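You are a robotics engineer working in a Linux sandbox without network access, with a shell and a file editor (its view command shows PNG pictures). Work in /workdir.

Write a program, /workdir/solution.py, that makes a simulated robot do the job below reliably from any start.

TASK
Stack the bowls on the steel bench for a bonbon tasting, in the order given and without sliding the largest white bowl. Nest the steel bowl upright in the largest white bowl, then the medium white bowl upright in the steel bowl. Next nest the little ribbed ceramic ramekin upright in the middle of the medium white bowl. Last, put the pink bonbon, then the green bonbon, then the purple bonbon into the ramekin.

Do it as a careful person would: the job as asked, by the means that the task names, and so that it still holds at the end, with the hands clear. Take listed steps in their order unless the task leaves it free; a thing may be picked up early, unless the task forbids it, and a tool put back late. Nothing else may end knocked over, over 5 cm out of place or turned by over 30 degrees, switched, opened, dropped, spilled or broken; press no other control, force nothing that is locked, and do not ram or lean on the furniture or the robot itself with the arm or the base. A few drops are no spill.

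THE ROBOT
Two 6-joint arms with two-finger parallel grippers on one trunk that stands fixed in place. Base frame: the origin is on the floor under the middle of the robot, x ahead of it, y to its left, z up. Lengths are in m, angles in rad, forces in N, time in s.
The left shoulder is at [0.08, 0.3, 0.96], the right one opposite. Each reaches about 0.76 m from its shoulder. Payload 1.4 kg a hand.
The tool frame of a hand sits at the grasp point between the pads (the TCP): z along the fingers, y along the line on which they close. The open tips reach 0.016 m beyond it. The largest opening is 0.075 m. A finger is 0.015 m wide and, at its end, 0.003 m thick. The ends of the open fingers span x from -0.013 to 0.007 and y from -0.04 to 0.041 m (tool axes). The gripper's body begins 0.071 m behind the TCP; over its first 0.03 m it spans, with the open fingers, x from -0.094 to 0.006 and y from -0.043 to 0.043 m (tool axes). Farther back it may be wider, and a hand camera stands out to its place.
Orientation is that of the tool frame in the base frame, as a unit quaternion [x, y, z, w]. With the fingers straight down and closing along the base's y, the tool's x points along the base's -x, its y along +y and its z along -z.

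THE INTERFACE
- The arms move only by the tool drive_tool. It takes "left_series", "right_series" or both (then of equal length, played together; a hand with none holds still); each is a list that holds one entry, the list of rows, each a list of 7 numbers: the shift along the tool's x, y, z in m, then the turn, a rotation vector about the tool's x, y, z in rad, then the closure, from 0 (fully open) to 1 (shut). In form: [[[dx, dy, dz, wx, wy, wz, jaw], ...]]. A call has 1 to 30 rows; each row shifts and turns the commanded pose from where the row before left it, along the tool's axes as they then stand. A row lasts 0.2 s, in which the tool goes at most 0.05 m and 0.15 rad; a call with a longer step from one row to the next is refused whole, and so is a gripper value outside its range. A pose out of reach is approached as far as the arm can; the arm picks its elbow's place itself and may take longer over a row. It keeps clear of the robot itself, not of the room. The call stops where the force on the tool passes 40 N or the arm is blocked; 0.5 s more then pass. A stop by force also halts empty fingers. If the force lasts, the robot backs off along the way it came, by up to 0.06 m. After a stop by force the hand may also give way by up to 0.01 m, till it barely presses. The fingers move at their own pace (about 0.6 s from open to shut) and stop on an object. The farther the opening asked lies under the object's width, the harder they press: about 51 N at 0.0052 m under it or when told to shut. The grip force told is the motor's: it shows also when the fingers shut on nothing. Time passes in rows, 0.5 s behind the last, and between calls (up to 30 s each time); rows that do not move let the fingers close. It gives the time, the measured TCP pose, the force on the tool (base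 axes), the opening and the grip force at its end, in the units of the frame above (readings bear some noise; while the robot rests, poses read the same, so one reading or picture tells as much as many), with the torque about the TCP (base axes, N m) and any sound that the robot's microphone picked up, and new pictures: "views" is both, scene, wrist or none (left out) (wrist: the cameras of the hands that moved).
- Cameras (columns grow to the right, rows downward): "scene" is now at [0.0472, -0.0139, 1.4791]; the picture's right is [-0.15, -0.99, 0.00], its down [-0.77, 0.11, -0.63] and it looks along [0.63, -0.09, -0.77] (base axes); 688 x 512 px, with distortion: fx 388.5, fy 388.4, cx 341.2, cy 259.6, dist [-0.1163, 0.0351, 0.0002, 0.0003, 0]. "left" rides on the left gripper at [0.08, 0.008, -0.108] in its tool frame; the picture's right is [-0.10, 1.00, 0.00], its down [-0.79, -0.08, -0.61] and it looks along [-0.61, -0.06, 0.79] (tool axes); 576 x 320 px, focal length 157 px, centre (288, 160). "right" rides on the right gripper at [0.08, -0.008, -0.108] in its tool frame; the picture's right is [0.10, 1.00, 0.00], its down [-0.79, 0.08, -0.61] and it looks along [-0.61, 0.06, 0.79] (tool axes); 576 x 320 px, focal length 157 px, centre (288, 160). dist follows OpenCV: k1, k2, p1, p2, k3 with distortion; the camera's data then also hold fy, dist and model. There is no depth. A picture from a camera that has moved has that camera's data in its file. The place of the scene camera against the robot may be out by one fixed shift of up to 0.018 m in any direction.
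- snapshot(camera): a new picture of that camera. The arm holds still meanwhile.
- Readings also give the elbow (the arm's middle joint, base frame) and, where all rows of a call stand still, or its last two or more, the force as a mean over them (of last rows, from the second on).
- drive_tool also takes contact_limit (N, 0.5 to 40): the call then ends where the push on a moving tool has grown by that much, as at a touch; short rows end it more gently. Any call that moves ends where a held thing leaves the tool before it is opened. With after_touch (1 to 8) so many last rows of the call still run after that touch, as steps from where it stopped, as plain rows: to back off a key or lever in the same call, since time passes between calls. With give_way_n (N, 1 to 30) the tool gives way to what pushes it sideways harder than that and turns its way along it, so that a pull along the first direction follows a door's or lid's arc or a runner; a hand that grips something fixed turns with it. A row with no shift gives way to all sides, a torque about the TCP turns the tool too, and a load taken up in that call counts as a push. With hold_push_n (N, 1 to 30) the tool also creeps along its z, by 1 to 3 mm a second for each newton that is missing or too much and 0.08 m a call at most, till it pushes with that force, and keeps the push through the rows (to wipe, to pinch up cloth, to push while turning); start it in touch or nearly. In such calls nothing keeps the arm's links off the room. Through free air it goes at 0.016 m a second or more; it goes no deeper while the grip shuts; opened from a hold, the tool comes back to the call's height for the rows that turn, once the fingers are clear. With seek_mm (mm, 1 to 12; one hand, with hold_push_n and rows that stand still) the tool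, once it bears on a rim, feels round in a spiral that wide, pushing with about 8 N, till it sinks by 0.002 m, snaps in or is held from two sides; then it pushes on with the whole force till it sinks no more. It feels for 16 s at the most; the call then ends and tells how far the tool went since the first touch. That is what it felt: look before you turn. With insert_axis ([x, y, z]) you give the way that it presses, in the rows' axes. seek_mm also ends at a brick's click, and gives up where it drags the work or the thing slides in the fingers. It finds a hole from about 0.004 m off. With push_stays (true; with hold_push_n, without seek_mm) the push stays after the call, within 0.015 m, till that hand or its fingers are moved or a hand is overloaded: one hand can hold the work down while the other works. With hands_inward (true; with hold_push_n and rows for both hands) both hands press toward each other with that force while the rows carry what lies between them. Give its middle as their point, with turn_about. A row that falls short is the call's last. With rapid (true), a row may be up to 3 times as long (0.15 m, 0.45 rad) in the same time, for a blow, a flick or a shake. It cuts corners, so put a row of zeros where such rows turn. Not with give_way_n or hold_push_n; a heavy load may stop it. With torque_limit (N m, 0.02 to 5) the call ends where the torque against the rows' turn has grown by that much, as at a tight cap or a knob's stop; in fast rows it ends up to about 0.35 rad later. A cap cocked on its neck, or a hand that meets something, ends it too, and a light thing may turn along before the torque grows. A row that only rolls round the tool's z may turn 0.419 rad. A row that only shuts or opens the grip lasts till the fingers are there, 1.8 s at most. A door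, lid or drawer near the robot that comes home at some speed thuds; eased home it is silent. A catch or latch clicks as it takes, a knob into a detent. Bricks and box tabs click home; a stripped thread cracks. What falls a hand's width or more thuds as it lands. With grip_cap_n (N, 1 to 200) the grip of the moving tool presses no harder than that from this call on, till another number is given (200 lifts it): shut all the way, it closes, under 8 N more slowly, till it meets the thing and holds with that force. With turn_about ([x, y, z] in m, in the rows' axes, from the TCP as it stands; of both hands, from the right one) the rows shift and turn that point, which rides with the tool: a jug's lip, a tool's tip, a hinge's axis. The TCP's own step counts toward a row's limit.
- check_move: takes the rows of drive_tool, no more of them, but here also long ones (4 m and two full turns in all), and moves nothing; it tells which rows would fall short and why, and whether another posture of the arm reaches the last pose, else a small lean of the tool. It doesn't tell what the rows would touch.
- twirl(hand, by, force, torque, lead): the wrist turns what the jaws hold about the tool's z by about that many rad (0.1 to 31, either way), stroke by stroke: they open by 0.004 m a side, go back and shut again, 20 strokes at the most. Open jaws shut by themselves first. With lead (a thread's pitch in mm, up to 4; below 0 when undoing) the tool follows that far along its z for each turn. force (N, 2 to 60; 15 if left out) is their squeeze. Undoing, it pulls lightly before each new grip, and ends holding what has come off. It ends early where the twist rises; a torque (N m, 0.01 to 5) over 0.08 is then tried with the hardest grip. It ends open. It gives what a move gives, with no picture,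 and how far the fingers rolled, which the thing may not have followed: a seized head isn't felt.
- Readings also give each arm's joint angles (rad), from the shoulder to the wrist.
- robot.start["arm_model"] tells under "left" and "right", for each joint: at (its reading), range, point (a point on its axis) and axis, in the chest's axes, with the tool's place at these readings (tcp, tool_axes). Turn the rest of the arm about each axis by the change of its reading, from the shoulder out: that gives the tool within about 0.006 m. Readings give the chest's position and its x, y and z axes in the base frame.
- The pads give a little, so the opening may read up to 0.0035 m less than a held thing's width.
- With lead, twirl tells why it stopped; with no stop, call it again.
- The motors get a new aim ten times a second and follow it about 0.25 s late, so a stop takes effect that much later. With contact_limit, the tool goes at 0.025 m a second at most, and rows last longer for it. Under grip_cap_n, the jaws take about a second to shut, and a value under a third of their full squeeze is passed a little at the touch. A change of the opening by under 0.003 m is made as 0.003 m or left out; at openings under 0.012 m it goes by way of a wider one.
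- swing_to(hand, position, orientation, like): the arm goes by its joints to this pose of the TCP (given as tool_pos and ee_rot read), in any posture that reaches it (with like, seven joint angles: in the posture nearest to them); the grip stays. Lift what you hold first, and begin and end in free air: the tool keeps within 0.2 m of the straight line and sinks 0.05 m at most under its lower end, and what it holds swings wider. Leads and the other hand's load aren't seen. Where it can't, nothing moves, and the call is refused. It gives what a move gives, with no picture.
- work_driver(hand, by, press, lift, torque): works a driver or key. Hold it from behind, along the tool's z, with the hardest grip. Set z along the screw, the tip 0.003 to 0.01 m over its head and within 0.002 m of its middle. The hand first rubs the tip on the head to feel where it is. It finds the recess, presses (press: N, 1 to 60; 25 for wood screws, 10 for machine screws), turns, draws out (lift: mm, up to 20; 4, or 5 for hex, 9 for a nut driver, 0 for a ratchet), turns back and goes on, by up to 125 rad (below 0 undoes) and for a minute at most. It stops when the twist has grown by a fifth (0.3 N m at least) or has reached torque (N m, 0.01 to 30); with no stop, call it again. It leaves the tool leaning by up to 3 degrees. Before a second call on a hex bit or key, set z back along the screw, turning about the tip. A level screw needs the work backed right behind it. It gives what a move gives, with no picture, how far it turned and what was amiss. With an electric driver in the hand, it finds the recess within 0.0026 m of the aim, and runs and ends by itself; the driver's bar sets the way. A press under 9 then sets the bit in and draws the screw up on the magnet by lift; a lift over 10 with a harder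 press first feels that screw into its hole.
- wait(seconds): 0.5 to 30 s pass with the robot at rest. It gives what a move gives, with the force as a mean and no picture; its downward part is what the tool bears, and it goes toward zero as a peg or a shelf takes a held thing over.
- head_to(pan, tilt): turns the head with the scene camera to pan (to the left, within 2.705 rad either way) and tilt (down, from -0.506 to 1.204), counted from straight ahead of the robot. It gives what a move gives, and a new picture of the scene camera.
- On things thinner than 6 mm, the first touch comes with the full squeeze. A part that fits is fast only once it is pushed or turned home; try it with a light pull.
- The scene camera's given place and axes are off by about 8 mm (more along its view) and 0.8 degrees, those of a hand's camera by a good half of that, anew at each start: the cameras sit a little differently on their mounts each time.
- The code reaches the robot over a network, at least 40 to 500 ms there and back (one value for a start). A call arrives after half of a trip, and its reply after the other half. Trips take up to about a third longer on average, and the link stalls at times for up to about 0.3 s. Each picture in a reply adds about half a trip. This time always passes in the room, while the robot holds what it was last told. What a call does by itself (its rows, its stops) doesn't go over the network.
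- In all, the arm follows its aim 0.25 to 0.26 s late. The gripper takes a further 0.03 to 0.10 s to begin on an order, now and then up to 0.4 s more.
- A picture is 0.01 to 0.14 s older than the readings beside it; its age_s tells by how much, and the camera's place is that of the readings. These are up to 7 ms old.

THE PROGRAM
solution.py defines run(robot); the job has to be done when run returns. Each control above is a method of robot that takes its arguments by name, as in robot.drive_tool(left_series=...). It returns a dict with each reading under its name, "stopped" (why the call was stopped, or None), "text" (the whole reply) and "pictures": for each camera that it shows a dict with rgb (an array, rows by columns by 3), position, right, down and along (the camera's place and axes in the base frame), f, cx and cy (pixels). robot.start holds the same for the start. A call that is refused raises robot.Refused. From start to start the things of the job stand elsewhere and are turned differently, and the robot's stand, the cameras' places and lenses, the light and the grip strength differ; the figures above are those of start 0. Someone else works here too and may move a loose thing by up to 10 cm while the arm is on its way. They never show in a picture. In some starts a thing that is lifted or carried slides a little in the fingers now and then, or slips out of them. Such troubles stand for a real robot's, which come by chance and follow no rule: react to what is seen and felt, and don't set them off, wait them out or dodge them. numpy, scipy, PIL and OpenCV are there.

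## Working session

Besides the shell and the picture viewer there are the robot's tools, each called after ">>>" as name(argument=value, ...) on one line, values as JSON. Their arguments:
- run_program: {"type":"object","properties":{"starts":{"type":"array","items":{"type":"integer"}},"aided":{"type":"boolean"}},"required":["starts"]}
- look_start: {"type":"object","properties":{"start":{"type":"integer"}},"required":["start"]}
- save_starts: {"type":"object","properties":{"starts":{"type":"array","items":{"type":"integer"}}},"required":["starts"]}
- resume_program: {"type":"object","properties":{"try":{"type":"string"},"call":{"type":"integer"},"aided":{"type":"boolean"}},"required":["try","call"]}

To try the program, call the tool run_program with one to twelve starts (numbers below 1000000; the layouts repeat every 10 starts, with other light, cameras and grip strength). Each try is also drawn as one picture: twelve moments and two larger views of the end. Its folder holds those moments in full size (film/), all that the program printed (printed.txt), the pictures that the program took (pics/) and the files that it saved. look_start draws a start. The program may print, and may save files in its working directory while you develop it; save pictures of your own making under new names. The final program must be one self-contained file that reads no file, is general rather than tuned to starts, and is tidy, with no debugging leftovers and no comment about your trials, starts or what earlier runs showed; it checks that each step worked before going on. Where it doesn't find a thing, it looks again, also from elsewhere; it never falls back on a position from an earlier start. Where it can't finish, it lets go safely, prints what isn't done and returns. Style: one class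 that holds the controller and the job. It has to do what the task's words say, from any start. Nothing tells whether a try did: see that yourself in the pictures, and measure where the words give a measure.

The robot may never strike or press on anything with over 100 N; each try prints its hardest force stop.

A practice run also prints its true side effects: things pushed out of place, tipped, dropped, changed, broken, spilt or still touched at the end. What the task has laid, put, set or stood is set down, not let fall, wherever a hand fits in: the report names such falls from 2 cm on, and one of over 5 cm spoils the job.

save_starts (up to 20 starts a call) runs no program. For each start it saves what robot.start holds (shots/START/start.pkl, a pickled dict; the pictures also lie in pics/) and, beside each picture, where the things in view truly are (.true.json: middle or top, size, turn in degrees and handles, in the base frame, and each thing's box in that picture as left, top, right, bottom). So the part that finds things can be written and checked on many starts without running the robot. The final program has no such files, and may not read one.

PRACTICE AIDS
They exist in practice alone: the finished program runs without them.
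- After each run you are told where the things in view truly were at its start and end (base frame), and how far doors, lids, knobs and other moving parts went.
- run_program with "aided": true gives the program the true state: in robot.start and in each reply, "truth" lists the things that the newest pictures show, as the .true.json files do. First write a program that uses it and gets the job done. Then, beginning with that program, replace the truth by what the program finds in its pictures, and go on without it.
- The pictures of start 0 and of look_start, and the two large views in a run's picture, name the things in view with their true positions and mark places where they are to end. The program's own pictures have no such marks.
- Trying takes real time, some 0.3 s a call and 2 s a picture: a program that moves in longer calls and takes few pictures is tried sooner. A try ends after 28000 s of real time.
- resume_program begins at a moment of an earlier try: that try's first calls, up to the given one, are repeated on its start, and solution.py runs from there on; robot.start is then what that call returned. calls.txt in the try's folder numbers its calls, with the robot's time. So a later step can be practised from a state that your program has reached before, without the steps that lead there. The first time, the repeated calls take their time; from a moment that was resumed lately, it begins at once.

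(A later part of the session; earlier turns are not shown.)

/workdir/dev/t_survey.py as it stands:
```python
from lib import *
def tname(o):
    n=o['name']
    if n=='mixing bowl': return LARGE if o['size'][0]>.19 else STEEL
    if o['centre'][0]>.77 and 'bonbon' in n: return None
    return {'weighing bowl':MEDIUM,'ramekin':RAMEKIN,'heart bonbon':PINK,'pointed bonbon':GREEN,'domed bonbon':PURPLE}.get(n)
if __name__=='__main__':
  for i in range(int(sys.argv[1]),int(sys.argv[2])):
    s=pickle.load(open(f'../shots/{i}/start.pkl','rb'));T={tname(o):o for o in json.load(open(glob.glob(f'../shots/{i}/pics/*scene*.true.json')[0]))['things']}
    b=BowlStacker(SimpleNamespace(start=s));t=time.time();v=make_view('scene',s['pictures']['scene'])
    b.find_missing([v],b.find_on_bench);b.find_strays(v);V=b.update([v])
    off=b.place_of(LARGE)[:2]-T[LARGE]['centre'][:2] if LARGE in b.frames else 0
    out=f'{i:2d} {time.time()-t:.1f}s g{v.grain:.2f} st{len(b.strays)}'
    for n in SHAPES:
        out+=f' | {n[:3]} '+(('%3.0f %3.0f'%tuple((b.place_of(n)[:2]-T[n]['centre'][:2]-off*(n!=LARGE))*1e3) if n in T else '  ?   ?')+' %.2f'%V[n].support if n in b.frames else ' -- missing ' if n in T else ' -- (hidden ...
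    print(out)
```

```bash
cd /workdir/dev; sed -n 420,560p src/c_act.py; cat src/d_dev.py; cat src/x_exp11.py
```

```text
            self.doubt(name, 0, np.array([0.008, 0.008, 0]))
            raise RuntimeError(f'The {hand} hand has no good grip on the {name}.')
        self.handled.add(name)
        self.laid.discard(name)
        aside = difference(self.pose(name) @ grip, self.pose(hand))[1] * Y
        self.attach(name, hand, np.eye(4), rigid(shift=aside) @ inverse(self.pose(hand)) @ self.pose(name))
        self.doubt(name, 0.05 * (name in BOWLS), 0.003)
        arm.bias = arm.bias + self.sag(hand, self.in_hand(hand)[:3, 3], thing.weight)
        self.move(hand, raised(self.pose(hand), 0.025 if name in BOWLS else 0.018), 1)
        self.check_grip(hand)
        self.look(hand, None)
        del self.misses[name]

    def release_pose(self, hand, target):
        """The pose, seen from the seat, at which to let go of the thing as it is held; None if there is none."""
        cost, releases = self.rate_lays(hand, self.held(hand), target, inverse(self.in_hand(hand))[None])
        return releases[0] if np.isfinite(cost[0]) else None

    def lay(self, hand, target):
        """Sets the thing in the hand down in a bowl or on the bench, draws back, and checks that it is there."""
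        arm, name = self.arms[hand], self.held(hand)

        def goal(height):
            self.check_grip(hand)
            if release is None:
                raise RuntimeError(f'The {name} cannot be set down there as it is held.')
            return raised(rigid(shift=self.seat(target)) @ release @ inverse(self.in_hand(hand)), height)

        release = self.release_pose(hand, target)
        self.travel(hand, goal(0), come_down=False)
        for most in 1, 0.04, 0.014:
            height = min(most, self.pose(hand)[2, 3] - goal(0)[2, 3])
            if most < 1:
                self.move(hand, goal(height), 2)
            self.look(hand, target if isinstance(target, str) else None)
            if most > 0.02:
                release = self.release_pose(hand, target)
                self.move(hand, goal(height), 1)
        self.move(hand, goal(0.0015), 2, 0.005)
        self.let_go(hand, max(SHAPES[name].pinch, arm.opening) + RELEASE)
        if isinstance(target, str):
            self.nest(name, target, self.place_of(name) - self.place_of(target), 0.004)
            self.laid |= {name} & set(BONBONS)
        else:
            self.stand(name, self.place_of(name), 0.005)
        self.move(hand, backed_off(self.pose(hand), 0.06 if name in BOWLS else 0.09), 0)
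        self.look(hand, name)

    def is_done(self, name):
        """Whether a thing is in its bowl and, if it is a bowl that is still empty, upright and in the middle."""
        if name not in self.contents(STEPS[name]):
            return False
        offset = np.linalg.norm((self.place_of(name) - self.place_of(STEPS[name]))[:2])
        return name in BONBONS or bool(self.contents(name)) or offset < 0.013 and self.pose(name)[2, 2] > np.cos(0.16)

    def steps_left(self):
        return [name for name in STEPS if not self.is_done(name)]

    def put_down(self, hand):
        self.lay(hand, self.free_spot(self.held(hand), [hand]))

    def advance(self, name):
        """Moves a thing once: into its bowl, or to where the other hand can go on with it. A thing that is still in
        a hand goes on to its bowl if it can, and else back on the bench."""
        target = STEPS[name]
        for hand in filter(self.held, SIDE):
            direct = self.held(hand) == name and target in self.frames and self.release_pose(hand, target) is not None
            return self.lay(hand, target) if direct else self.put_down(hand)
        if self.missing([name, target]):
            raise RuntimeError(f"Not found: {', '.join(self.missing([name, target]))}.")
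        hand, grip, gape, goal = self.plan(name)
        while not self.arms[hand].calibrated:
            self.calibrate(hand)
            hand, grip, gape, goal = self.plan(name)
        self.park(OTHER[hand])
        self.take(hand, name, grip, gape)
        self.lay(hand, goal)
        if goal is not target:
            self.passed_on.add(name)

    def withdraw(self):
        """Opens, draws back and parks each hand that does not hold a thing; what a hand has lost is forgotten."""
        for hand, arm in self.arms.items():
            if self.held(hand) and not self.holds(hand):
                self.forget(self.held(hand))
            if not arm.parked and not self.held(hand):
                self.let_go(hand, arm.opening + RELEASE)
                self.move(hand, backed_off(self.pose(hand), 0.04), 0)
                self.park(hand)

    def attempt(self, action):
        """Runs an action and tells whether it went through."""
        try:
            action()
        except (RuntimeError, self.robot.Refused) as setback:
            print(setback)
            return False
        return True

    def go_on(self):
        """Looks the bench over with the hands clear, then works through the steps that are left."""
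        self.withdraw()
        self.survey()
        self.checked = not self.steps_left()
        while self.steps_left() and self.tries[self.steps_left()[0]] < TRIES:
            name = self.steps_left()[0]
            self.tries[name] += 3 if self.missing([name, STEPS[name]]) else 1
            self.advance(name)

    def let_all_go(self):
        self.withdraw()
        for hand in filter(self.held, SIDE):
            self.put_down(hand)
        self.withdraw()

    def work(self):
        self.attempt(self.clear_view)
        for _ in range(30):
            if self.attempt(self.go_on) and (self.checked or self.steps_left()):
                break
        for _ in range(4):
            if self.attempt(self.let_all_go):
                break
        for name in self.steps_left():
            print(f'Not done: the {name} is not in the {STEPS[name]}.')


def run(robot):
    BowlStacker(robot).work()

# ---- development logging ----
import pickle, time, traceback
np.set_printoptions(precision=1, suppress=True, linewidth=220, floatmode='fixed')
_make_view = make_view
_print = print
def note(*a):
    with open('dev.txt', 'a') as f: _print(*a, file=f)
print = note
def make_view(camera, picture):
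    v = _make_view(camera, picture); v.picture = picture; return v
def tname(o):
    n = o['name']
    if n == 'mixing bowl': return LARGE if max(o['size']) > .19 else STEEL
    if o['centre'][0] > .78 and 'bonbon' in n: return None
    return {'weighing bowl': MEDIUM, 'ramekin': RAMEKIN, 'heart bonbon': PINK, 'pointed bonbon': GREEN, 'domed bonbon': PURPLE}.get(n)
class Proxy:
    def __init__(s, robot):
        s.r = robot; s.start = robot.start; s.Refused = robot.Refused; s.log = []; s.truth = {}; s.last = robot.start
    def __getattr__(s, name):
        def call(**kw):
            r = getattr(s.r, name)(**kw)
            s.log.append((name, kw, {k: v for k, v in r.items() if k != 'pictures'}))
            if 'time' in r and 'left_tool_pos' in r: s.last = r
            if r.get('truth'): s.truth.update({tname(o): o for o in r['truth']})
            if r.get('stopped') or any('sound' in k or 'heard' in k for k in r): print('   !!', len(s.log), name, r.get('stopped'), {k: v for k, v in r.items() if 'sound' in k or 'heard' in k})
            return r
        return call
class Dev(BowlStacker):
    nfit = 0; tag = ''; quiet = False
    def pinch(s, hand, *widths):
        s.quiet = True
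        try: r = super().pinch(hand, *widths)
        finally: s.quiet = False
        s.say(f'    PINCHED {r} {s.arms[hand].opening * 1e3:.1f} F {s.arms[hand].squeeze}'); return r
    def say(s, *a): note(f'[{len(s.robot.log):3d} {s.robot.last["time"]:5.0f}s]', *a)
    def marks(s, pairs, state):
        r = super().marks(pairs, state); s.sups = getattr(s, 'sups', []) + [{(m.name, m.view.camera): m.support for m in r}]; return r
    def peer(s, hand, pose, find):
        s.say('PEER', find.__name__[5:], hand); return super().peer(hand, pose, find)
    def go_on(s):
        s.say('GO ON'); return super().go_on()
    def update(s, views, hands=()):
        d = {k: v for k, v in s.__dict__.items() if k != 'robot'}; names = s.known() + list(hands)
        pickle.dump((d, [(v.camera, v.picture) for v in views], names, s.robot.truth, s.tag), open(f'fit{s.nfit:03d}.pkl', 'wb'))
        s.sups = []; r = super().update(views, hands)
        out = ''
        for n in names:
            a = [next((f'{u[n, v.camera] * 100:.0f}' + ('' if u is s.sups[-1] else 'x') for u in s.sups[::-1] if (n, v.camera) in u), '-') for v in views]
            if set(a) != {'-'}: out += f' {n[:3]} ' + '/'.join(a) + (' GONE' if n in r and r[n].gone else '')
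        T = s.robot.truth
        if LARGE in T and LARGE in s.frames:
            mid = lambda n: apply(s.pose(n), Z[None] * SHAPES[n].height / 2)[0]
            off = mid(LARGE) - T[LARGE]['centre']
            if s.tag in T and s.tag in s.frames:
                out += f' | {s.tag[:3]} err {(mid(s.tag) - T[s.tag]["centre"] - off) * 1e3} tilt {np.degrees(np.arccos(min(s.pose(s.tag)[2, 2], 1))):.0f}/{T[s.tag].get("tilt")} rel {(np.array(T[s.tag]["centre"]) - T[LARGE]["centre"]) * 1e3} lar {np.array(T[LARGE]["centre"][:2]) * 1e3}'
        s.say(f'  fit{s.nfit}' + out); s.nfit += 1
        return r
    def follow(s, hand, poses, pace, corrections):
        n = len(s.robot.log); super().follow(hand, poses, pace, corrections)
        want = s.leaned(hand, poses[-1]); got = s.pose(hand)
        s.say(f'    move {hand[0]} to {want[:3, 3] * 1e3} miss {(got[:3, 3] - want[:3, 3]) * 1e3} {np.degrees(np.linalg.norm(difference(want, got)[0])):.1f}deg lean {np.degrees(np.linalg.norm(difference(want, poses[-1])[0])):.0f} calls {len(s.robot.log) - n} bias {(s.arms[hand].bias * 1e3).round().astype(int)}')
    def set_jaws(s, hand, opening, **o):
        p = s.place_of(hand); super().set_jaws(hand, opening, **o)
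        if s.quiet and s.arms[hand].squeeze < 0.9: return
        s.say(f'    jaws {hand[0]} {opening * 1e3:.1f} -> {s.arms[hand].opening * 1e3:.1f} F {s.robot.last[hand + "_gripper_force"]} moved {(s.place_of(hand) - p) * 1e3}')
    def ease(s, hand, bias):
        p = s.place_of(hand); super().ease(hand, bias); s.say(f'    ease, moved {(s.place_of(hand) - p) * 1e3} bias {bias * 1e3}')
    def close_in(s, hand, name, grip):
        r = super().close_in(hand, name, grip); a = unit(grip[:3, 2] * [1, 1, 0]); m = s.place_of(hand) - (s.pose(name) @ grip)[:3, 3]
        s.say(f'    CLOSED IN along {m @ a * 1e3:.1f} side {m @ np.cross(Z, a) * 1e3:.1f} up {m[2] * 1e3:.1f}'); return r
    def let_go(s, hand, opening):
        p = s.place_of(hand); super().let_go(hand, opening); s.say(f'    let go, moved {(s.place_of(hand) - p) * 1e3}')
    def take(s, hand, name, grip, gape):
        s.tag = name; s.say('TAKE', hand, name, 'pitch %.0f' % np.degrees(np.arccos(-grip[2, 2])), 'gape', gape, 'aim %.1f' % (s.next_trial(hand, name, grip).aim * 1e3), 'narrowest %.1f' % (s.next_trial(hand, name, grip).narrowest * 1e3)); return super().take(hand, name, grip, gape)
    def lay(s, hand, target):
        s.tag = s.held(hand); s.say('LAY', hand, s.tag, target if isinstance(target, str) else target * 1e3); return super().lay(hand, target)
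    def rate_lays(s, hand, name, target, grips):
        r = super().rate_lays(hand, name, target, grips)
        if len(grips) == 1: s.say(f'  release cost {r[0][0]:.1f} at {r[1][0][:3, 3] * 1e3} tilt {np.degrees(np.arccos(min(r[1][0][2, 2], 1))):.0f}')
        return r
def run(robot):
    p = Proxy(robot); b = Dev(p); t0 = time.time()
    try: b.work()
    except Exception: print(traceback.format_exc()); _print(traceback.format_exc()[-400:])
    print('real', round(time.time() - t0), 'cpu', round(time.process_time()), 'robot', round(p.last['time']))
    pickle.dump(p.log, open('log.pkl', 'wb'))

class Exp(Dev):
    def update(s, views, hands=()): return BowlStacker.update(s, views, hands)
    def fit(s, views, names):
        r = super().fit(views, [n for n in names if n not in BOWLS[1:] or not s.only])
        for n in s.known(names): r.setdefault(n, SimpleNamespace(cameras=set(), missed=False, gone=False, support=0, weight=0))
        return r
    only = False; rec = None
    def read(s, reply):
        super().read(reply)
        if s.rec is not None and (s.arms[s.h].squeeze > 0.6 or reply['stopped']): s.rec.append(f'{(1 - s.arms[s.h].closure) * 75:.1f}>{s.arms[s.h].opening * 1e3:.1f}/{s.arms[s.h].squeeze:.1f}' + '!' * bool(reply['stopped']))
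    def series(s, hand, name, count, pitch):
        arm = s.arms[hand]; s.tag = name; s.h = hand
        for p in np.radians(np.arange(pitch, 50, 3)):
            cos, sin = np.cos(p), np.sin(p); x, z = -sin * Z - cos * Y, -cos * Z + sin * Y
            g = from_axes(x, np.cross(z, x), z, 3 * MM * Z) @ rigid(shift=-CORNER)
            c, g = s.rate_takes(hand, s.pose(name), g[None], 0.046); g = g[0]
            if c[0] < 2.5: break
        if not c[0] < 5: return
        if not arm.calibrated: s.only = False; s.calibrate(hand); s.only = True
        s.park(OTHER[hand])
        s.set_jaws(hand, 0.046, grip_cap_n=2)
        s.travel(hand, backed_off(s.pose(name) @ g, 0.05)); s.look(hand, name)
        a = unit(g[:3, 2] * [1, 1, 0])
        for k in range(count):
            s.move(hand, backed_off(s.pose(name) @ g, 0.03), 1, 0.015); s.look(hand, None)
            if s.place_of(name)[0] < 0.508 or s.gap_around(s.place_of(name), name) < 0.012: break
            t0 = np.array(s.robot.truth[name]['centre'])
            s.set_jaws(hand, 0.046, grip_cap_n=200)
            s.touch_down(hand, rigid(shift=a * (s.rng.uniform(-.002, .002) - SHAPES[name].aim)) @ s.pose(name) @ g)
            s.update([s.snapshot('scene'), s.snapshot(hand)])
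            m = (s.place_of(hand) - (s.pose(name) @ g)[:3, 3]) * 1e3
            s.rec = []; n0 = len(s.robot.log); ok = s.pinch(hand, 0.0245); out = ' '.join(s.rec); s.rec = None; n = len(s.robot.log) - n0; F = ''
            if ok:
                if s.rng.random() < .5: arm.closure = 1 - arm.opening / WIDEST; F += ' R'
                p0 = s.pose(hand); up = raised(p0, 0.018); w = rigid(shift=0.006 * Z) @ turned(up, s.rng.normal(size=3) * [.08, .08, .2], up[:3, 3])
                for goal, pace in (up, 0.01), (rigid(shift=-0.01 * a) @ raised(w, 0.07), 0.025), (w, 0.025), (raised(up, 0.07), 0.025), (up, 0.025):
                    try: s.move(hand, goal, 0, pace)
                    except RuntimeError: F += ' STOP'
                    F += f' {arm.squeeze:.1f}'
                    if arm.squeeze < 0.3: break
                else:
                    s.read(s.robot.wait(seconds=20)); F += f' {arm.squeeze:.1f}'
                    s.snapshot(hand); F += f' z{s.robot.truth[name]["centre"][2] * 1e3:.0f}t{s.robot.truth[name]["tilt"]}'
                    s.attempt(lambda: s.move(hand, raised(p0, 0.002), 1))
            s.let_go(hand, 0.04); s.set_jaws(hand, 0.046); s.snapshot(hand); t1 = np.array(s.robot.truth[name]['centre'])
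            note('TRY', name[:3], hand[0], f'{np.degrees(p):.0f}', f'{m @ a:.1f} {m[2]:.1f} {int(ok)} d{(t1 - t0) @ a * 1e3:.0f} n{n} :', out, '|', F)
            s.doubt(name, 0, np.array([0.004, 0.004, 0]))
            if s.robot.truth[name]['tilt'] > 20: break
        s.set_jaws(hand, 0.046); s.move(hand, backed_off(s.pose(hand), 0.05), 0, 0.02); s.doubt(name, 0, np.array([0.006, 0.006, 0]))
    def work(s):
        s.rng = np.random.default_rng(int(s.robot.start['pictures']['scene']['rgb'].sum()))
        s.clear_view(); s.survey()
        for hand, name, pitch, n in ('left', PURPLE, 32, 5), ('left', GREEN, 41, 5), ('right', PINK, 46, 4):
            try:
                s.only = True
                if name not in s.frames: s.withdraw(); s.only = False; s.survey(); s.only = True
                if name not in s.frames: continue
                s.series(hand, name, n, pitch)
            except (RuntimeError, s.robot.Refused) as e:
                note('ERR', e); s.rec = None; s.attempt(lambda: s.set_jaws(hand, 0.044)); s.attempt(s.withdraw)
        s.withdraw()
Dev = Exp
```

```bash
cd /workdir/dev; cat src/b_see.py
```

```text
class BowlStacker:
    """Holds what is known of the robot and the bench, drives the arms and does the job.

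    A step that does not go as planned raises RuntimeError; the job then looks anew and goes on from what it finds.
    """

    def __init__(self, robot):
        self.robot = robot
        names = ['scene', *SHAPES] + [hand + part for hand in SIDE for part in ('', ' joints', ' camera')]
        self.slot = {name: slice(6 * i, 6 * i + 6) for i, name in enumerate(names)}
        self.state = np.zeros(6 * len(names))
        self.covariance = np.zeros((len(self.state),) * 2)
        self.frames, self.strays, self.footprints = {}, [], []
        self.handled, self.passed_on, self.laid = set(), set(), set()
        self.head, self.tries, self.misses, self.checked = None, Counter(), {}, False
        self.arms = {hand: SimpleNamespace(q=None, command=None, bias=np.zeros(6), closure=0.0, opening=WIDEST,
                                           squeeze=0, parked=False, calibrated=False) for hand in SIDE}
        self.read(robot.start)
        self.attach('scene', None, camera_pose(robot.start['pictures']['scene']))
        self.doubt('scene', 0.009, 0.009)
        for hand in SIDE:
            tool = arm_frames(hand, self.arms[hand].q)[-1]
            self.attach(hand + ' camera', hand, inverse(tool) @ camera_pose(robot.start['pictures'][hand]))
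            self.doubt(hand + ' camera', 0.005, 0.003)
            self.doubt_arm(hand)

    # What is known: each frame hangs on a parent, with a small correction that is part of the filter's state.

    def attach(self, name, parent, before, after=rigid()):
        self.frames[name] = SimpleNamespace(parent=parent, before=before, after=after)
        slot = self.slot[name]
        self.state[slot] = self.covariance[slot] = self.covariance[:, slot] = 0

    def doubt(self, name, turn, shift):
        """Adds this much uncertainty to a frame."""
        slot = self.slot[name]
        self.covariance[slot, slot] += np.diag(np.r_[turn * np.ones(3), shift * np.ones(3)] ** 2)

    def doubt_arm(self, hand):
        """The joints may be off by some degrees, but so that the TCP is off by millimetres only."""
        self.doubt(hand + ' joints', 0.04, 0.04)
        self.doubt(hand, 0.015, 0.01)
        q = arm_joints(hand, pointing([0.55, 0.2 * SIDE[hand], 1.0], 0, 0.8))
        slope = derivative(lambda state: self.hand_pose(hand, q, state)[..., :3, 3], self.state)[1]
        self.covariance = self.solve(slope / 0.01, np.zeros(3))[1]

    def hand_pose(self, hand, q, state):
        error = state[..., self.slot[hand]]
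        return arm_frames(hand, q + state[..., self.slot[hand + ' joints']])[-1] @ rigid(error[..., :3], error[..., 3:])

    def pose(self, name, state=None):
        """The true pose of a hand, a camera or a thing (at the middle of its foot)."""
        state = self.state if state is None else state
        if name is None:
            return np.eye(4)
        if name in SIDE:
            return self.hand_pose(name, self.arms[name].q, state)
        frame, error = self.frames[name], state[..., self.slot[name]]
        return self.pose(frame.parent, state) @ frame.before @ rigid(error[..., :3], error[..., 3:]) @ frame.after

    def place_of(self, name):
        return self.pose(name)[:3, 3]

    def known(self, names=SHAPES):
        return [name for name in names if name in self.frames]

    def missing(self, names=SHAPES):
        return [name for name in names if name not in self.frames]

    def contents(self, parent):
        """The things in a bowl or a hand, or with None those on the bench."""
        return [name for name in self.known() if self.frames[name].parent == parent]

    def held(self, hand):
        return next(iter(self.contents(hand)), None)

    def carried(self, name):
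        return name in SIDE or name is not None and self.carried(self.frames[name].parent)

    def forget(self, name):
        for other in self.contents(name):
            self.forget(other)
        self.frames.pop(name, None)

    def stand(self, name, place, spread=0.01):
        """Notes that a thing stands on the bench."""
        self.attach(name, None, rigid(shift=[*place[:2], BENCH]))
        self.doubt(name, 0.002, np.array([spread, spread, 0.0003]))

    def nest(self, name, bowl, offset, spread):
        """Notes that a thing lies in a bowl, about this far from its middle; a bowl may tilt about its rim's middle."""
        up = SHAPES[name].height * Z
        top = rigid(shift=self.seat(bowl) + offset * [1, 1, 0] + up)
        self.attach(name, bowl, inverse(self.pose(bowl)) @ top, rigid(shift=-up))
        self.doubt(name, 15 * spread * (name in BOWLS), np.array([spread, spread, 0.4 * spread]))

    def seat(self, target):
        """Where a thing's foot comes to rest: the target is a bowl or a spot on the bench."""
        return self.place_of(target) + SHAPES[target].floor * Z if isinstance(target, str) else target

    def root(self):
        values, vectors = np.linalg.eigh(self.covariance)
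        return vectors * np.sqrt(np.maximum(values, 0))

    def solve(self, slope, misfit):
        """The state and its covariance after measurements of unit variance."""
        root = self.root()
        scaled = slope @ root
        gain = root @ np.linalg.inv(np.eye(len(root)) + scaled.T @ scaled)
        return self.state + gain @ (scaled.T @ misfit), gain @ root.T

    def read(self, reply):
        """Takes in the readings; the arms' errors drift as they move."""
        for hand, arm in self.arms.items():
            tool = rigid(Rotation.from_quat(reply[hand + '_ee_rot']).as_rotvec(), reply[hand + '_tool_pos'])
            q = arm_joints(hand, tool)
            if arm.q is not None:
                drift = np.minimum(0.3 * np.abs(q - arm.q), 0.002) + 0.012 * np.abs(q - arm.q)
                self.doubt(hand + ' joints', drift[:3], drift[3:])
                self.doubt(hand, 0.3 * drift.max(), 0.1 * drift.max())
            arm.q, arm.opening, arm.squeeze = q, reply[hand + '_opening'], reply[hand + '_gripper_force']

    # Fitting what is known to the pictures.

    def project(self, view, name, points, state):
        return to_pixels(view, apply(inverse(self.pose(view.camera, state)) @ self.pose(name, state), points))

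    def point_at(self, view, pixel, height):
        """Where the ray through a pixel comes down to this height."""
        camera = self.pose(view.camera)
        ray = camera[:3, :3] @ to_ray(view, pixel)
        return camera[:3, 3] + ray * (height - camera[2, 3]) / min(ray[2], -1e-6)

    def robot_balls(self, state):
        """Centres and radii of balls that cover the arms."""
        balls = []
        for hand, arm in self.arms.items():
            shoulder, elbow, wrist, _, _ = arm_frames(hand, arm.q + state[self.slot[hand + ' joints']])
            tool, fingers = self.pose(hand, state), finger_points(arm.opening)
            plate = [(x, y, z) for x in np.linspace(-0.085, -0.01, 5) for y in (-0.04, 0, 0.04) for z in (-0.07, -0.09)]
            parts = ((shoulder, np.linspace(ZERO, UPPER_ARM * Z, 8), 0.055),
                     (elbow, np.linspace(ZERO, [-0.058, 0, 0.014], 3), 0.068),
                     (elbow, np.linspace([-0.058, 0, 0.014], FOREARM * Z, 10), 0.052),
                     (wrist, np.linspace([0, 0, WRIST], [-0.075, 0, WRIST], 4), 0.045),
                     (tool, np.linspace([-0.044, 0, -0.11], -TCP, 4), 0.036),
                     (tool, np.array(plate), 0.02),
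                     (tool, fingers, 0.003 - 0.08 * fingers[:, 2]),
                     (tool, camera_stalk(hand), np.r_[[0.009] * 10, 0.022]))
            balls += [np.c_[apply(frame, centres), radius * np.ones(len(centres))] for frame, centres, radius in parts]
        return np.vstack(balls)

    def behind_bowls(self, view, name, points, state):
        """Which of these points a bowl other than the named one hides."""
        eye, hidden = self.pose(view.camera, state)[:3, 3], np.zeros(len(points), bool)
        for bowl in set(self.known(BOWLS)) - {name}:
            into_bowl = inverse(self.pose(bowl, state))
            hidden |= behind_wall(SHAPES[bowl], apply(into_bowl, points), apply(into_bowl, eye[None])[0])
        return hidden

    def in_sight(self, view, name, points, state, balls):
        """Which of a frame's points lie within the picture, with no bowl and no part of the robot in front."""
        camera, points = self.pose(view.camera, state), apply(self.pose(name, state), points)
        eye, local = camera[:3, 3], apply(inverse(camera), points)
        pixels = to_pixels(view, local)
        seen = (local[:, 2] > 0.02) & (pixels > 4).all(1) & (pixels < view.size - 5).all(1)
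        seen &= ~self.behind_bowls(view, name, points, state)
        if name not in SIDE:
            balls = balls[np.linalg.norm(balls[:, :3] - eye, axis=1) > 0.04]
            centres = balls[:, :3] - eye
            depth = unit(points - eye) @ centres.T
            covered = ((centres ** 2).sum(1) - depth ** 2 < balls[:, 3] ** 2) & (depth > 0)
            seen &= ~(covered & (depth < np.linalg.norm(points - eye, axis=1)[:, None] + 0.004)).any(1)
        return seen

    def contours(self, pairs, state):
        """The stretches of outline that should show in each view, of bowls and of a hand's own fingers."""
        found, balls = [], self.robot_balls(state)
        for view, name in pairs:
            if name in BOWLS:
                eye = (inverse(self.pose(name, state)) @ self.pose(view.camera, state))[:3, 3]
                points, tangents = outline(SHAPES[name], eye, max(4 * np.linalg.norm(eye) / view.focal[0], 0.003))
            elif view.camera == name + ' camera':
                edges = [edge + Y * self.arms[name].opening / 2 for edge in FINGER_EDGES]
                points, tangents = sample(edges + [edge * [1, -1, 1] for edge in edges], 0.003)
            else:
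                continue
            seen = self.in_sight(view, name, points, state, balls)
            if seen.sum() >= 11:
                points, tangents = points[seen], tangents[seen]
                pixels, ahead = (self.project(view, name, at, state) for at in (points, points + tangents * MM))
                found.append(SimpleNamespace(view=view, name=name, share=seen.mean(), points=points, pixels=pixels,
                                             normals=unit(ahead - pixels)[:, ::-1] * [1, -1]))
        return found

    def normal_slope(self, contour, state):
        """How a contour's pixels move along their normals as the state changes."""
        slope = derivative(partial(self.project, contour.view, contour.name, contour.points), state)[1]
        return np.einsum('nc,nck->nk', contour.normals, slope)

    def patches_in(self, bowl, view, name):
        """The patches of a bonbon's colour that show within a bowl's rim."""
        foot, thing = self.place_of(bowl), SHAPES[bowl]
        return [blob for blob in view.blobs[name] if blob.area > 20 and thing.radius - thing.wall
                > np.linalg.norm((self.point_at(view, blob.middle, foot[2] + thing.height) - foot)[:2])]

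    def sightings(self, pairs, state):
        """For each bonbon that should show, how far off the patch of its colour lies, if there is one nearby."""
        found, balls = [], self.robot_balls(state)
        for view, name in pairs:
            if name not in BONBONS:
                continue
            points = skin(SHAPES[name])
            seen = self.in_sight(view, name, points, state, balls)
            if seen.mean() < 0.25:
                continue
            pixels, slope = derivative(partial(self.project, view, name, points), state)
            (middle, area), whole = patch(pixels[seen]), patch(pixels)[1]
            if area < max(0.35 * whole, 25):
                continue
            sighting = SimpleNamespace(view=view, name=name, share=seen.mean() ** 2, slope=slope[seen].mean(0),
                                       misfit=None)
            for blob in sorted(view.blobs[name], key=lambda blob: blob.area):
                if 0.45 * area < blob.area < 1.7 * whole and np.linalg.norm(blob.middle - middle) < 2 + whole ** 0.5:
                    sighting.misfit = blob.middle - middle
                    sighting.noise = 0.4 + whole ** 0.5 * (0.03 + 0.25 * (1 - min(area, blob.area) / whole))
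            found.append(sighting)
        return found

    def search(self, pairs):
        """The likely state whose outlines lie best on the pictures' edges, found by annealed sampling."""
        contours, root = self.contours(pairs, self.state), self.root()
        if not contours:
            return self.state
        slope = np.vstack([self.normal_slope(contour, self.state) for contour in contours]) @ root
        _, pixels, directions = np.linalg.svd(slope / 10, full_matrices=False)
        directions, pixels = directions[pixels > 0.7], pixels[pixels > 0.7]
        if not len(pixels):
            return self.state
        random = np.random.default_rng(0)
        draws = random.normal(size=(3000 if pixels[0] > 6 else 600, len(pixels))) * 1.2
        draws[0] = 0
        for blur in np.geomspace(np.clip(pixels[0] / 3, 2, 6), 1.2, 12 if pixels[0] > 6 else 6):
            states = self.state + draws @ directions @ root.T
            score = -0.5 * (draws ** 2).sum(1)
            for contour in contours:
                at = self.project(contour.view, contour.name, contour.points[::2], states)
                gap = edge_distance(contour.view, at, contour.normals[::2])
                score += (1 / (1 + (gap / blur) ** 2)).sum(1)
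            best = draws[np.argsort(-score)[:40]]
            jitter = np.minimum(blur / pixels, 0.6) * random.uniform(0.2, 1.5, (800, 1))
            draws = np.vstack([best, np.repeat(best, 20, axis=0) + random.normal(size=jitter.shape) * jitter])
        return self.state + best[0] @ directions @ root.T

    def refine(self, pairs, state):
        """The state and its covariance with the outlines pulled on to edges and the bonbons on to their patches."""
        for reach in 4, 3, 2.5, 2.5:
            slopes, misfits = [np.zeros((1, len(state)))], [np.zeros(1)]
            for contour in self.contours(pairs, state):
                offset, clarity = nearest_edges(contour.view, contour.pixels, contour.normals, reach)
                weight = np.sqrt(clarity / (1 + (3 * offset / reach) ** 2) / (1 + len(offset) / 25)) / 0.5
                slopes.append(self.normal_slope(contour, state) * weight[:, None])
                misfits.append(offset * weight)
            sightings = [sighting for sighting in self.sightings(pairs, state) if sighting.misfit is not None]
            slopes += [sighting.slope / sighting.noise for sighting in sightings]
            misfits += [sighting.misfit / sighting.noise for sighting in sightings]
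            slope = np.vstack(slopes)
            state, covariance = self.solve(slope, np.concatenate(misfits) + slope @ (state - self.state))
        return state, covariance

    def marks(self, pairs, state):
        """For each thing in each view: the share of it that is in sight, the part of that which the picture bears
        out, and how far that is beyond chance."""
        contours = self.contours(pairs, state)
        for mark in contours:
            mark.support = (edge_distance(mark.view, mark.pixels, mark.normals) < 1.2).mean()
            mark.weight = (mark.support - 0.3) * len(mark.pixels) ** 0.5
        sightings = self.sightings(pairs, state)
        for mark in sightings:
            mark.support = float(mark.misfit is not None and np.linalg.norm(mark.misfit) < 3 * mark.noise)
            mark.weight = 3 * mark.support
        return contours + sightings

    def fit(self, views, names):
        """Updates the state from the things that are about where they were expected. Gives for each thing the
        cameras that saw it, how well it fits, whether a camera missed it, and whether it is clearly not there."""
        pairs, absent = [(view, name) for view in views for name in names], set()
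        while True:
            state, covariance = self.refine(pairs, self.search(pairs))
            marks = self.marks(pairs, state)
            worst = min(marks, key=lambda mark: mark.support, default=None)
            if worst is None or worst.support >= 0.45:
                break
            pairs = [(view, name) for view, name in pairs if view is not worst.view or name != worst.name]
            if worst.support < 0.35 and worst.share > 0.5:
                absent.add(worst.name)
        self.state, self.covariance = state, covariance
        verdicts = {}
        for name in self.known(names):
            own, parent = [mark for mark in marks if mark.name == name and mark.weight > 1.4], self.frames[name].parent
            cameras = {mark.view.camera for mark in own}
            if name in BONBONS and parent in BOWLS:
                cameras |= {view.camera for view in views if self.patches_in(parent, view, name)}
            verdicts[name] = SimpleNamespace(cameras=cameras, missed=name in absent,
                                             gone=name in absent and not cameras,
                                             support=max([mark.support for mark in own], default=0),
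                                             weight=sum(mark.weight for mark in own))
        return verdicts

    def update(self, views, hands=()):
        """Fits all that is known to the views. A bowl in a bowl or a hand may have shifted there and gets a wider
        search if it fits badly."""
        for name in self.known():
            held = self.frames[name].parent in SIDE
            self.doubt(name, 0.015 * (held and name in BOWLS), 0.0015 if held else np.array([0.0005, 0.0005, 0]))
        verdicts = self.fit(views, self.known() + list(hands))
        for name in self.known(BOWLS):
            parent = self.frames[name].parent
            if parent in BOWLS and verdicts[name].gone or parent in SIDE and verdicts[name].support < 0.7:
                before = self.state.copy(), self.covariance.copy()
                self.doubt(name, 0.15, 0.008)
                wider = self.fit(views, self.known())
                if wider[name].weight > verdicts[name].weight + 0.8:
                    verdicts = wider
                else:
                    self.state, self.covariance = before
        return verdicts

    def forget_gone(self, verdicts, names):
        for name in names:
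            if name in self.frames and verdicts[name].gone and not self.carried(name):
                self.forget(name)

    # Finding things.

    def gap_around(self, points, name):
        """How far a thing that stood at these points would be from the other things on the bench."""
        gaps = [np.linalg.norm(points[..., :2] - self.place_of(other)[:2], axis=-1) - SHAPES[other].radius
                for other in self.contents(None) if other != name]
        return np.min(gaps + [np.ones(points.shape[:-1])], axis=0) - SHAPES[name].radius

    def try_bowl(self, views, name, guesses):
        """Keeps the guess at which a bowl's whole outline fits best, if it fits well."""
        pairs, results = [(view, name) for view in views], []
        for guess in guesses:
            guess()
            state, covariance = self.refine(pairs, self.search(pairs))
            weight = sum(mark.weight for mark in self.marks(pairs, state) if mark.support > 0.55)
            results.append((weight, self.frames.pop(name), state, covariance))
        best = max(results, key=lambda result: result[0], default=[0])
        if best[0] > 2.3 * len(views):
            _, self.frames[name], self.state, self.covariance = best

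    def likely_places(self, view, name):
        """The free places on the bench at which a bowl's rim would lie best on the picture's edges."""
        thing = SHAPES[name]
        grid = np.stack(np.meshgrid(np.arange(0.4, 0.85, 0.004), np.arange(-0.8, 0.8, 0.004), [BENCH]), -1)[:, :, 0]
        free = within_reach(grid, BOWL_REACH) & (self.gap_around(grid, name) > -0.035)
        rims = grid[free][:, None] + ring(thing.radius - thing.wall / 2, thing.height, circle(40))
        pixels = to_pixels(view, apply(inverse(self.pose(view.camera)), rims))
        normals = (np.roll(pixels, 1, axis=1) - np.roll(pixels, -1, axis=1))[..., ::-1] * [1, -1]
        score = np.zeros(free.shape)
        score[free] = (1 / (1 + (edge_distance(view, pixels, normals) / 1.5) ** 2)).mean(1)
        peaks = (score == maximum_filter(score, 7)) & free
        return grid[peaks][np.argsort(-score[peaks])[:4]]

    def small_on_bench(self, view, patches):
        """The places of those patches that can be a bonbon on the bench, by their size and by the bowls around."""
        for blob in patches:
            place = self.point_at(view, blob.middle, BENCH + 0.008)
            depth = apply(inverse(self.pose(view.camera)), place[None])[0, 2]
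            width = np.sqrt(4 * blob.area / np.pi) * depth / view.focal[0]
            if within_reach(place, BONBON_REACH) and 0.018 < width < 0.042:
                if not self.behind_bowls(view, None, place[None] + 0.01 * Z, self.state)[0]:
                    yield place

    def find_on_bench(self, views, name):
        """Searches the last of these views for a bowl's outline or a bonbon's colour."""
        view = views[-1]
        if name in BOWLS:
            self.try_bowl([view], name, [partial(self.stand, name, place) for place in self.likely_places(view, name)])
        else:
            places = list(self.small_on_bench(view, view.blobs[name]))
            if places:
                self.stand(name, min(places, key=lambda place: place[0]))

    def find_in_bowls(self, views, name):
        """Searches the larger bowls for a thing; the last of these views is from above."""
        view = views[-1]
        if name in BOWLS:
            nests = [bowl for bowl in self.known(BOWLS[:BOWLS.index(name)]) if not self.contents(bowl)]
            return self.try_bowl(views, name, [partial(self.nest, name, bowl, ZERO, 0.01) for bowl in nests])
        for bowl in self.known(BOWLS)[::-1]:
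            patches, seat, around = self.patches_in(bowl, view, name), self.seat(bowl), SHAPES[bowl]
            if patches:
                offset = self.point_at(view, max(patches, key=lambda blob: blob.area).middle, seat[2] + 0.012) - seat
                room = around.radius - around.wall - SHAPES[name].radius
                return self.nest(name, bowl, offset * min(1, room / max(np.linalg.norm(offset[:2]), MM)), 0.005)

    def find_missing(self, views, find):
        """Searches for all that is not known. A find on the bench is dropped if another camera shows nothing there."""
        self.forget_gone(self.update(views), SHAPES)
        sought = self.missing()
        for name in sought:
            find(views, name)
        verdicts = self.update(views) if self.known(sought) else {}
        self.forget_gone(verdicts, sought)
        for name in set(sought) & set(self.contents(None)):
            if verdicts[name].missed:
                self.forget(name)
            else:
                self.footprints += list(self.place_of(name) + ring(SHAPES[name].foot, 0, circle(12)))

    def find_strays(self, view):
        """Notes the other sweets that lie in the way."""
        for place in self.small_on_bench(view, blobs(view.hsv, *STRAY_HUE)):
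            if self.gap_around(place, PURPLE) > -0.01:
                self.strays = [other for other in self.strays if np.linalg.norm(other - place) > 0.02] + [place]
```

```bash
cd /workdir/dev; grep -E "TRY|ERR|!!" ../runs/036_start31/dev.txt | cut -c1-900; cat gg.py; ls ../runs/036_start31 | head -30
```

```text
TRY pur l 32 -4.0 -5.3 0 d0 n64 :  | 
TRY pur l 32 -3.3 -5.6 0 d1 n62 : 35.6>36.0/1.3 | 
TRY pur l 32 -5.8 -5.7 0 d-1 n86 :  | 
TRY pur l 32 -1.6 -5.5 0 d1 n58 :  | 
TRY pur l 32 -2.6 -5.4 0 d1 n116 : 39.5>39.8/0.7 35.6>36.0/1.2 26.7>25.2/1.3 26.7>25.2/0.7 | 
TRY gre l 41 -1.3 -2.1 0 d5 n108 :  | 
TRY gre l 41 -5.8 -2.9 1 d0 n56 : 25.7>24.1/1.6 25.7>24.1/1.1 25.7>24.1/1.3 |  R 0.0
TRY gre l 41 -3.6 -3.0 1 d1 n78 : 28.1>26.5/1.6 28.1>26.5/1.0 28.1>26.5/0.7 26.7>25.2/1.2 26.7>25.2/1.9 26.7>25.2/1.2 |  1.4 1.6 0.9 1.4 2.1 1.4 z923t1
TRY gre l 41 -4.5 -3.4 1 d0 n72 : 26.4>25.2/1.3 26.4>25.2/1.3 26.4>25.2/1.7 |  1.4 2.3 1.7 1.5 1.8 1.3 z923t1
   !! 953 drive_tool None {'heard': 'thud, thud'}
TRY gre l 41 -3.7 -3.8 0 d-132 n82 : 27.8>27.9/1.1 27.8>27.9/1.3 27.8>28.6/2.4 27.8>28.6/2.1 27.8>28.6/2.3 27.4>28.2/3.1 27.4>28.2/3.4 27.4>28.2/3.5 28.1>28.9/3.5 28.1>28.9/3.7 28.1>28.9/3.7 27.8>28.9/4.9 27.8>28.9/4.7 27.8>28.9/5.1 27.8>28.9/6.3 27.8>28.9/6.2 27.8>28.9/6.4 | 
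TRY pin r 46 1.8 4.0 1 d-1 n20 : 29.8>28.2/1.0 28.8>27.5/1.9 28.8>27.5/2.3 28.8>27.5/1.7 |  R 1.9 2.0 1.8 1.9 1.4 1.4 z927t0
TRY pin r 46 -0.6 4.0 1 d0 n22 : 29.5>27.9/0.9 28.4>27.2/2.2 28.4>27.2/2.5 28.4>27.2/1.8 |  1.8 2.6 2.1 2.6 2.7 2.5 z926t0
TRY pin r 46 -0.7 3.0 1 d-1 n20 : 29.1>27.5/0.7 28.4>26.9/2.9 28.4>26.9/2.7 28.4>26.9/1.9 |  R 2.3 2.6 2.6 2.6 2.0 2.4 z925t0
TRY pin r 46 1.8 2.8 1 d0 n18 : 28.4>27.2/1.7 28.4>27.2/2.6 28.4>27.2/2.1 |  2.0 1.9 2.5 2.4 2.3 2.1 z927t0
from t_survey import *
# gg.py RUN START from to hand name: compact ladder
d=f'/workdir/runs/{int(sys.argv[1]):03d}_start{sys.argv[2]}';L=pickle.load(open(d+'/log.pkl','rb'));h=sys.argv[5];out=''
for i in range(int(sys.argv[3]),int(sys.argv[4])):
    n,kw,r=L[i]
    if n=='snapshot':
        t=[f"{(np.array(o['centre'])*1e3).round().astype(int).tolist()}t{o['tilt']}" for o in r.get('truth',[]) if (tname(o) or '')[:3]==sys.argv[6]]
        if t and not out.endswith(t[0]): out+=f'\n {i+1} '+t[0]
    elif n=='wait': out+=f" w{r[h+'_opening']*1e3:.1f}/{r[h+'_gripper_force']}"
    elif h+'_series' in kw and len(kw[h+'_series'][0])==1:
        if 'grip_cap_n' in kw: out+=' ^'+(f"({r[h+'_gripper_force']})" if r[h+'_gripper_force']>.5 else '')
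        else: out+=f"{(1-kw[h+'_series'][0][-1][6])*75:.1f}>{r[h+'_opening']*1e3:.1f}/{r[h+'_gripper_force']}"+('!' if r['stopped'] else '')
print(out)
calls.txt
dev.txt
film
film.png
log.pkl
pics
printed.txt
solution.py
```

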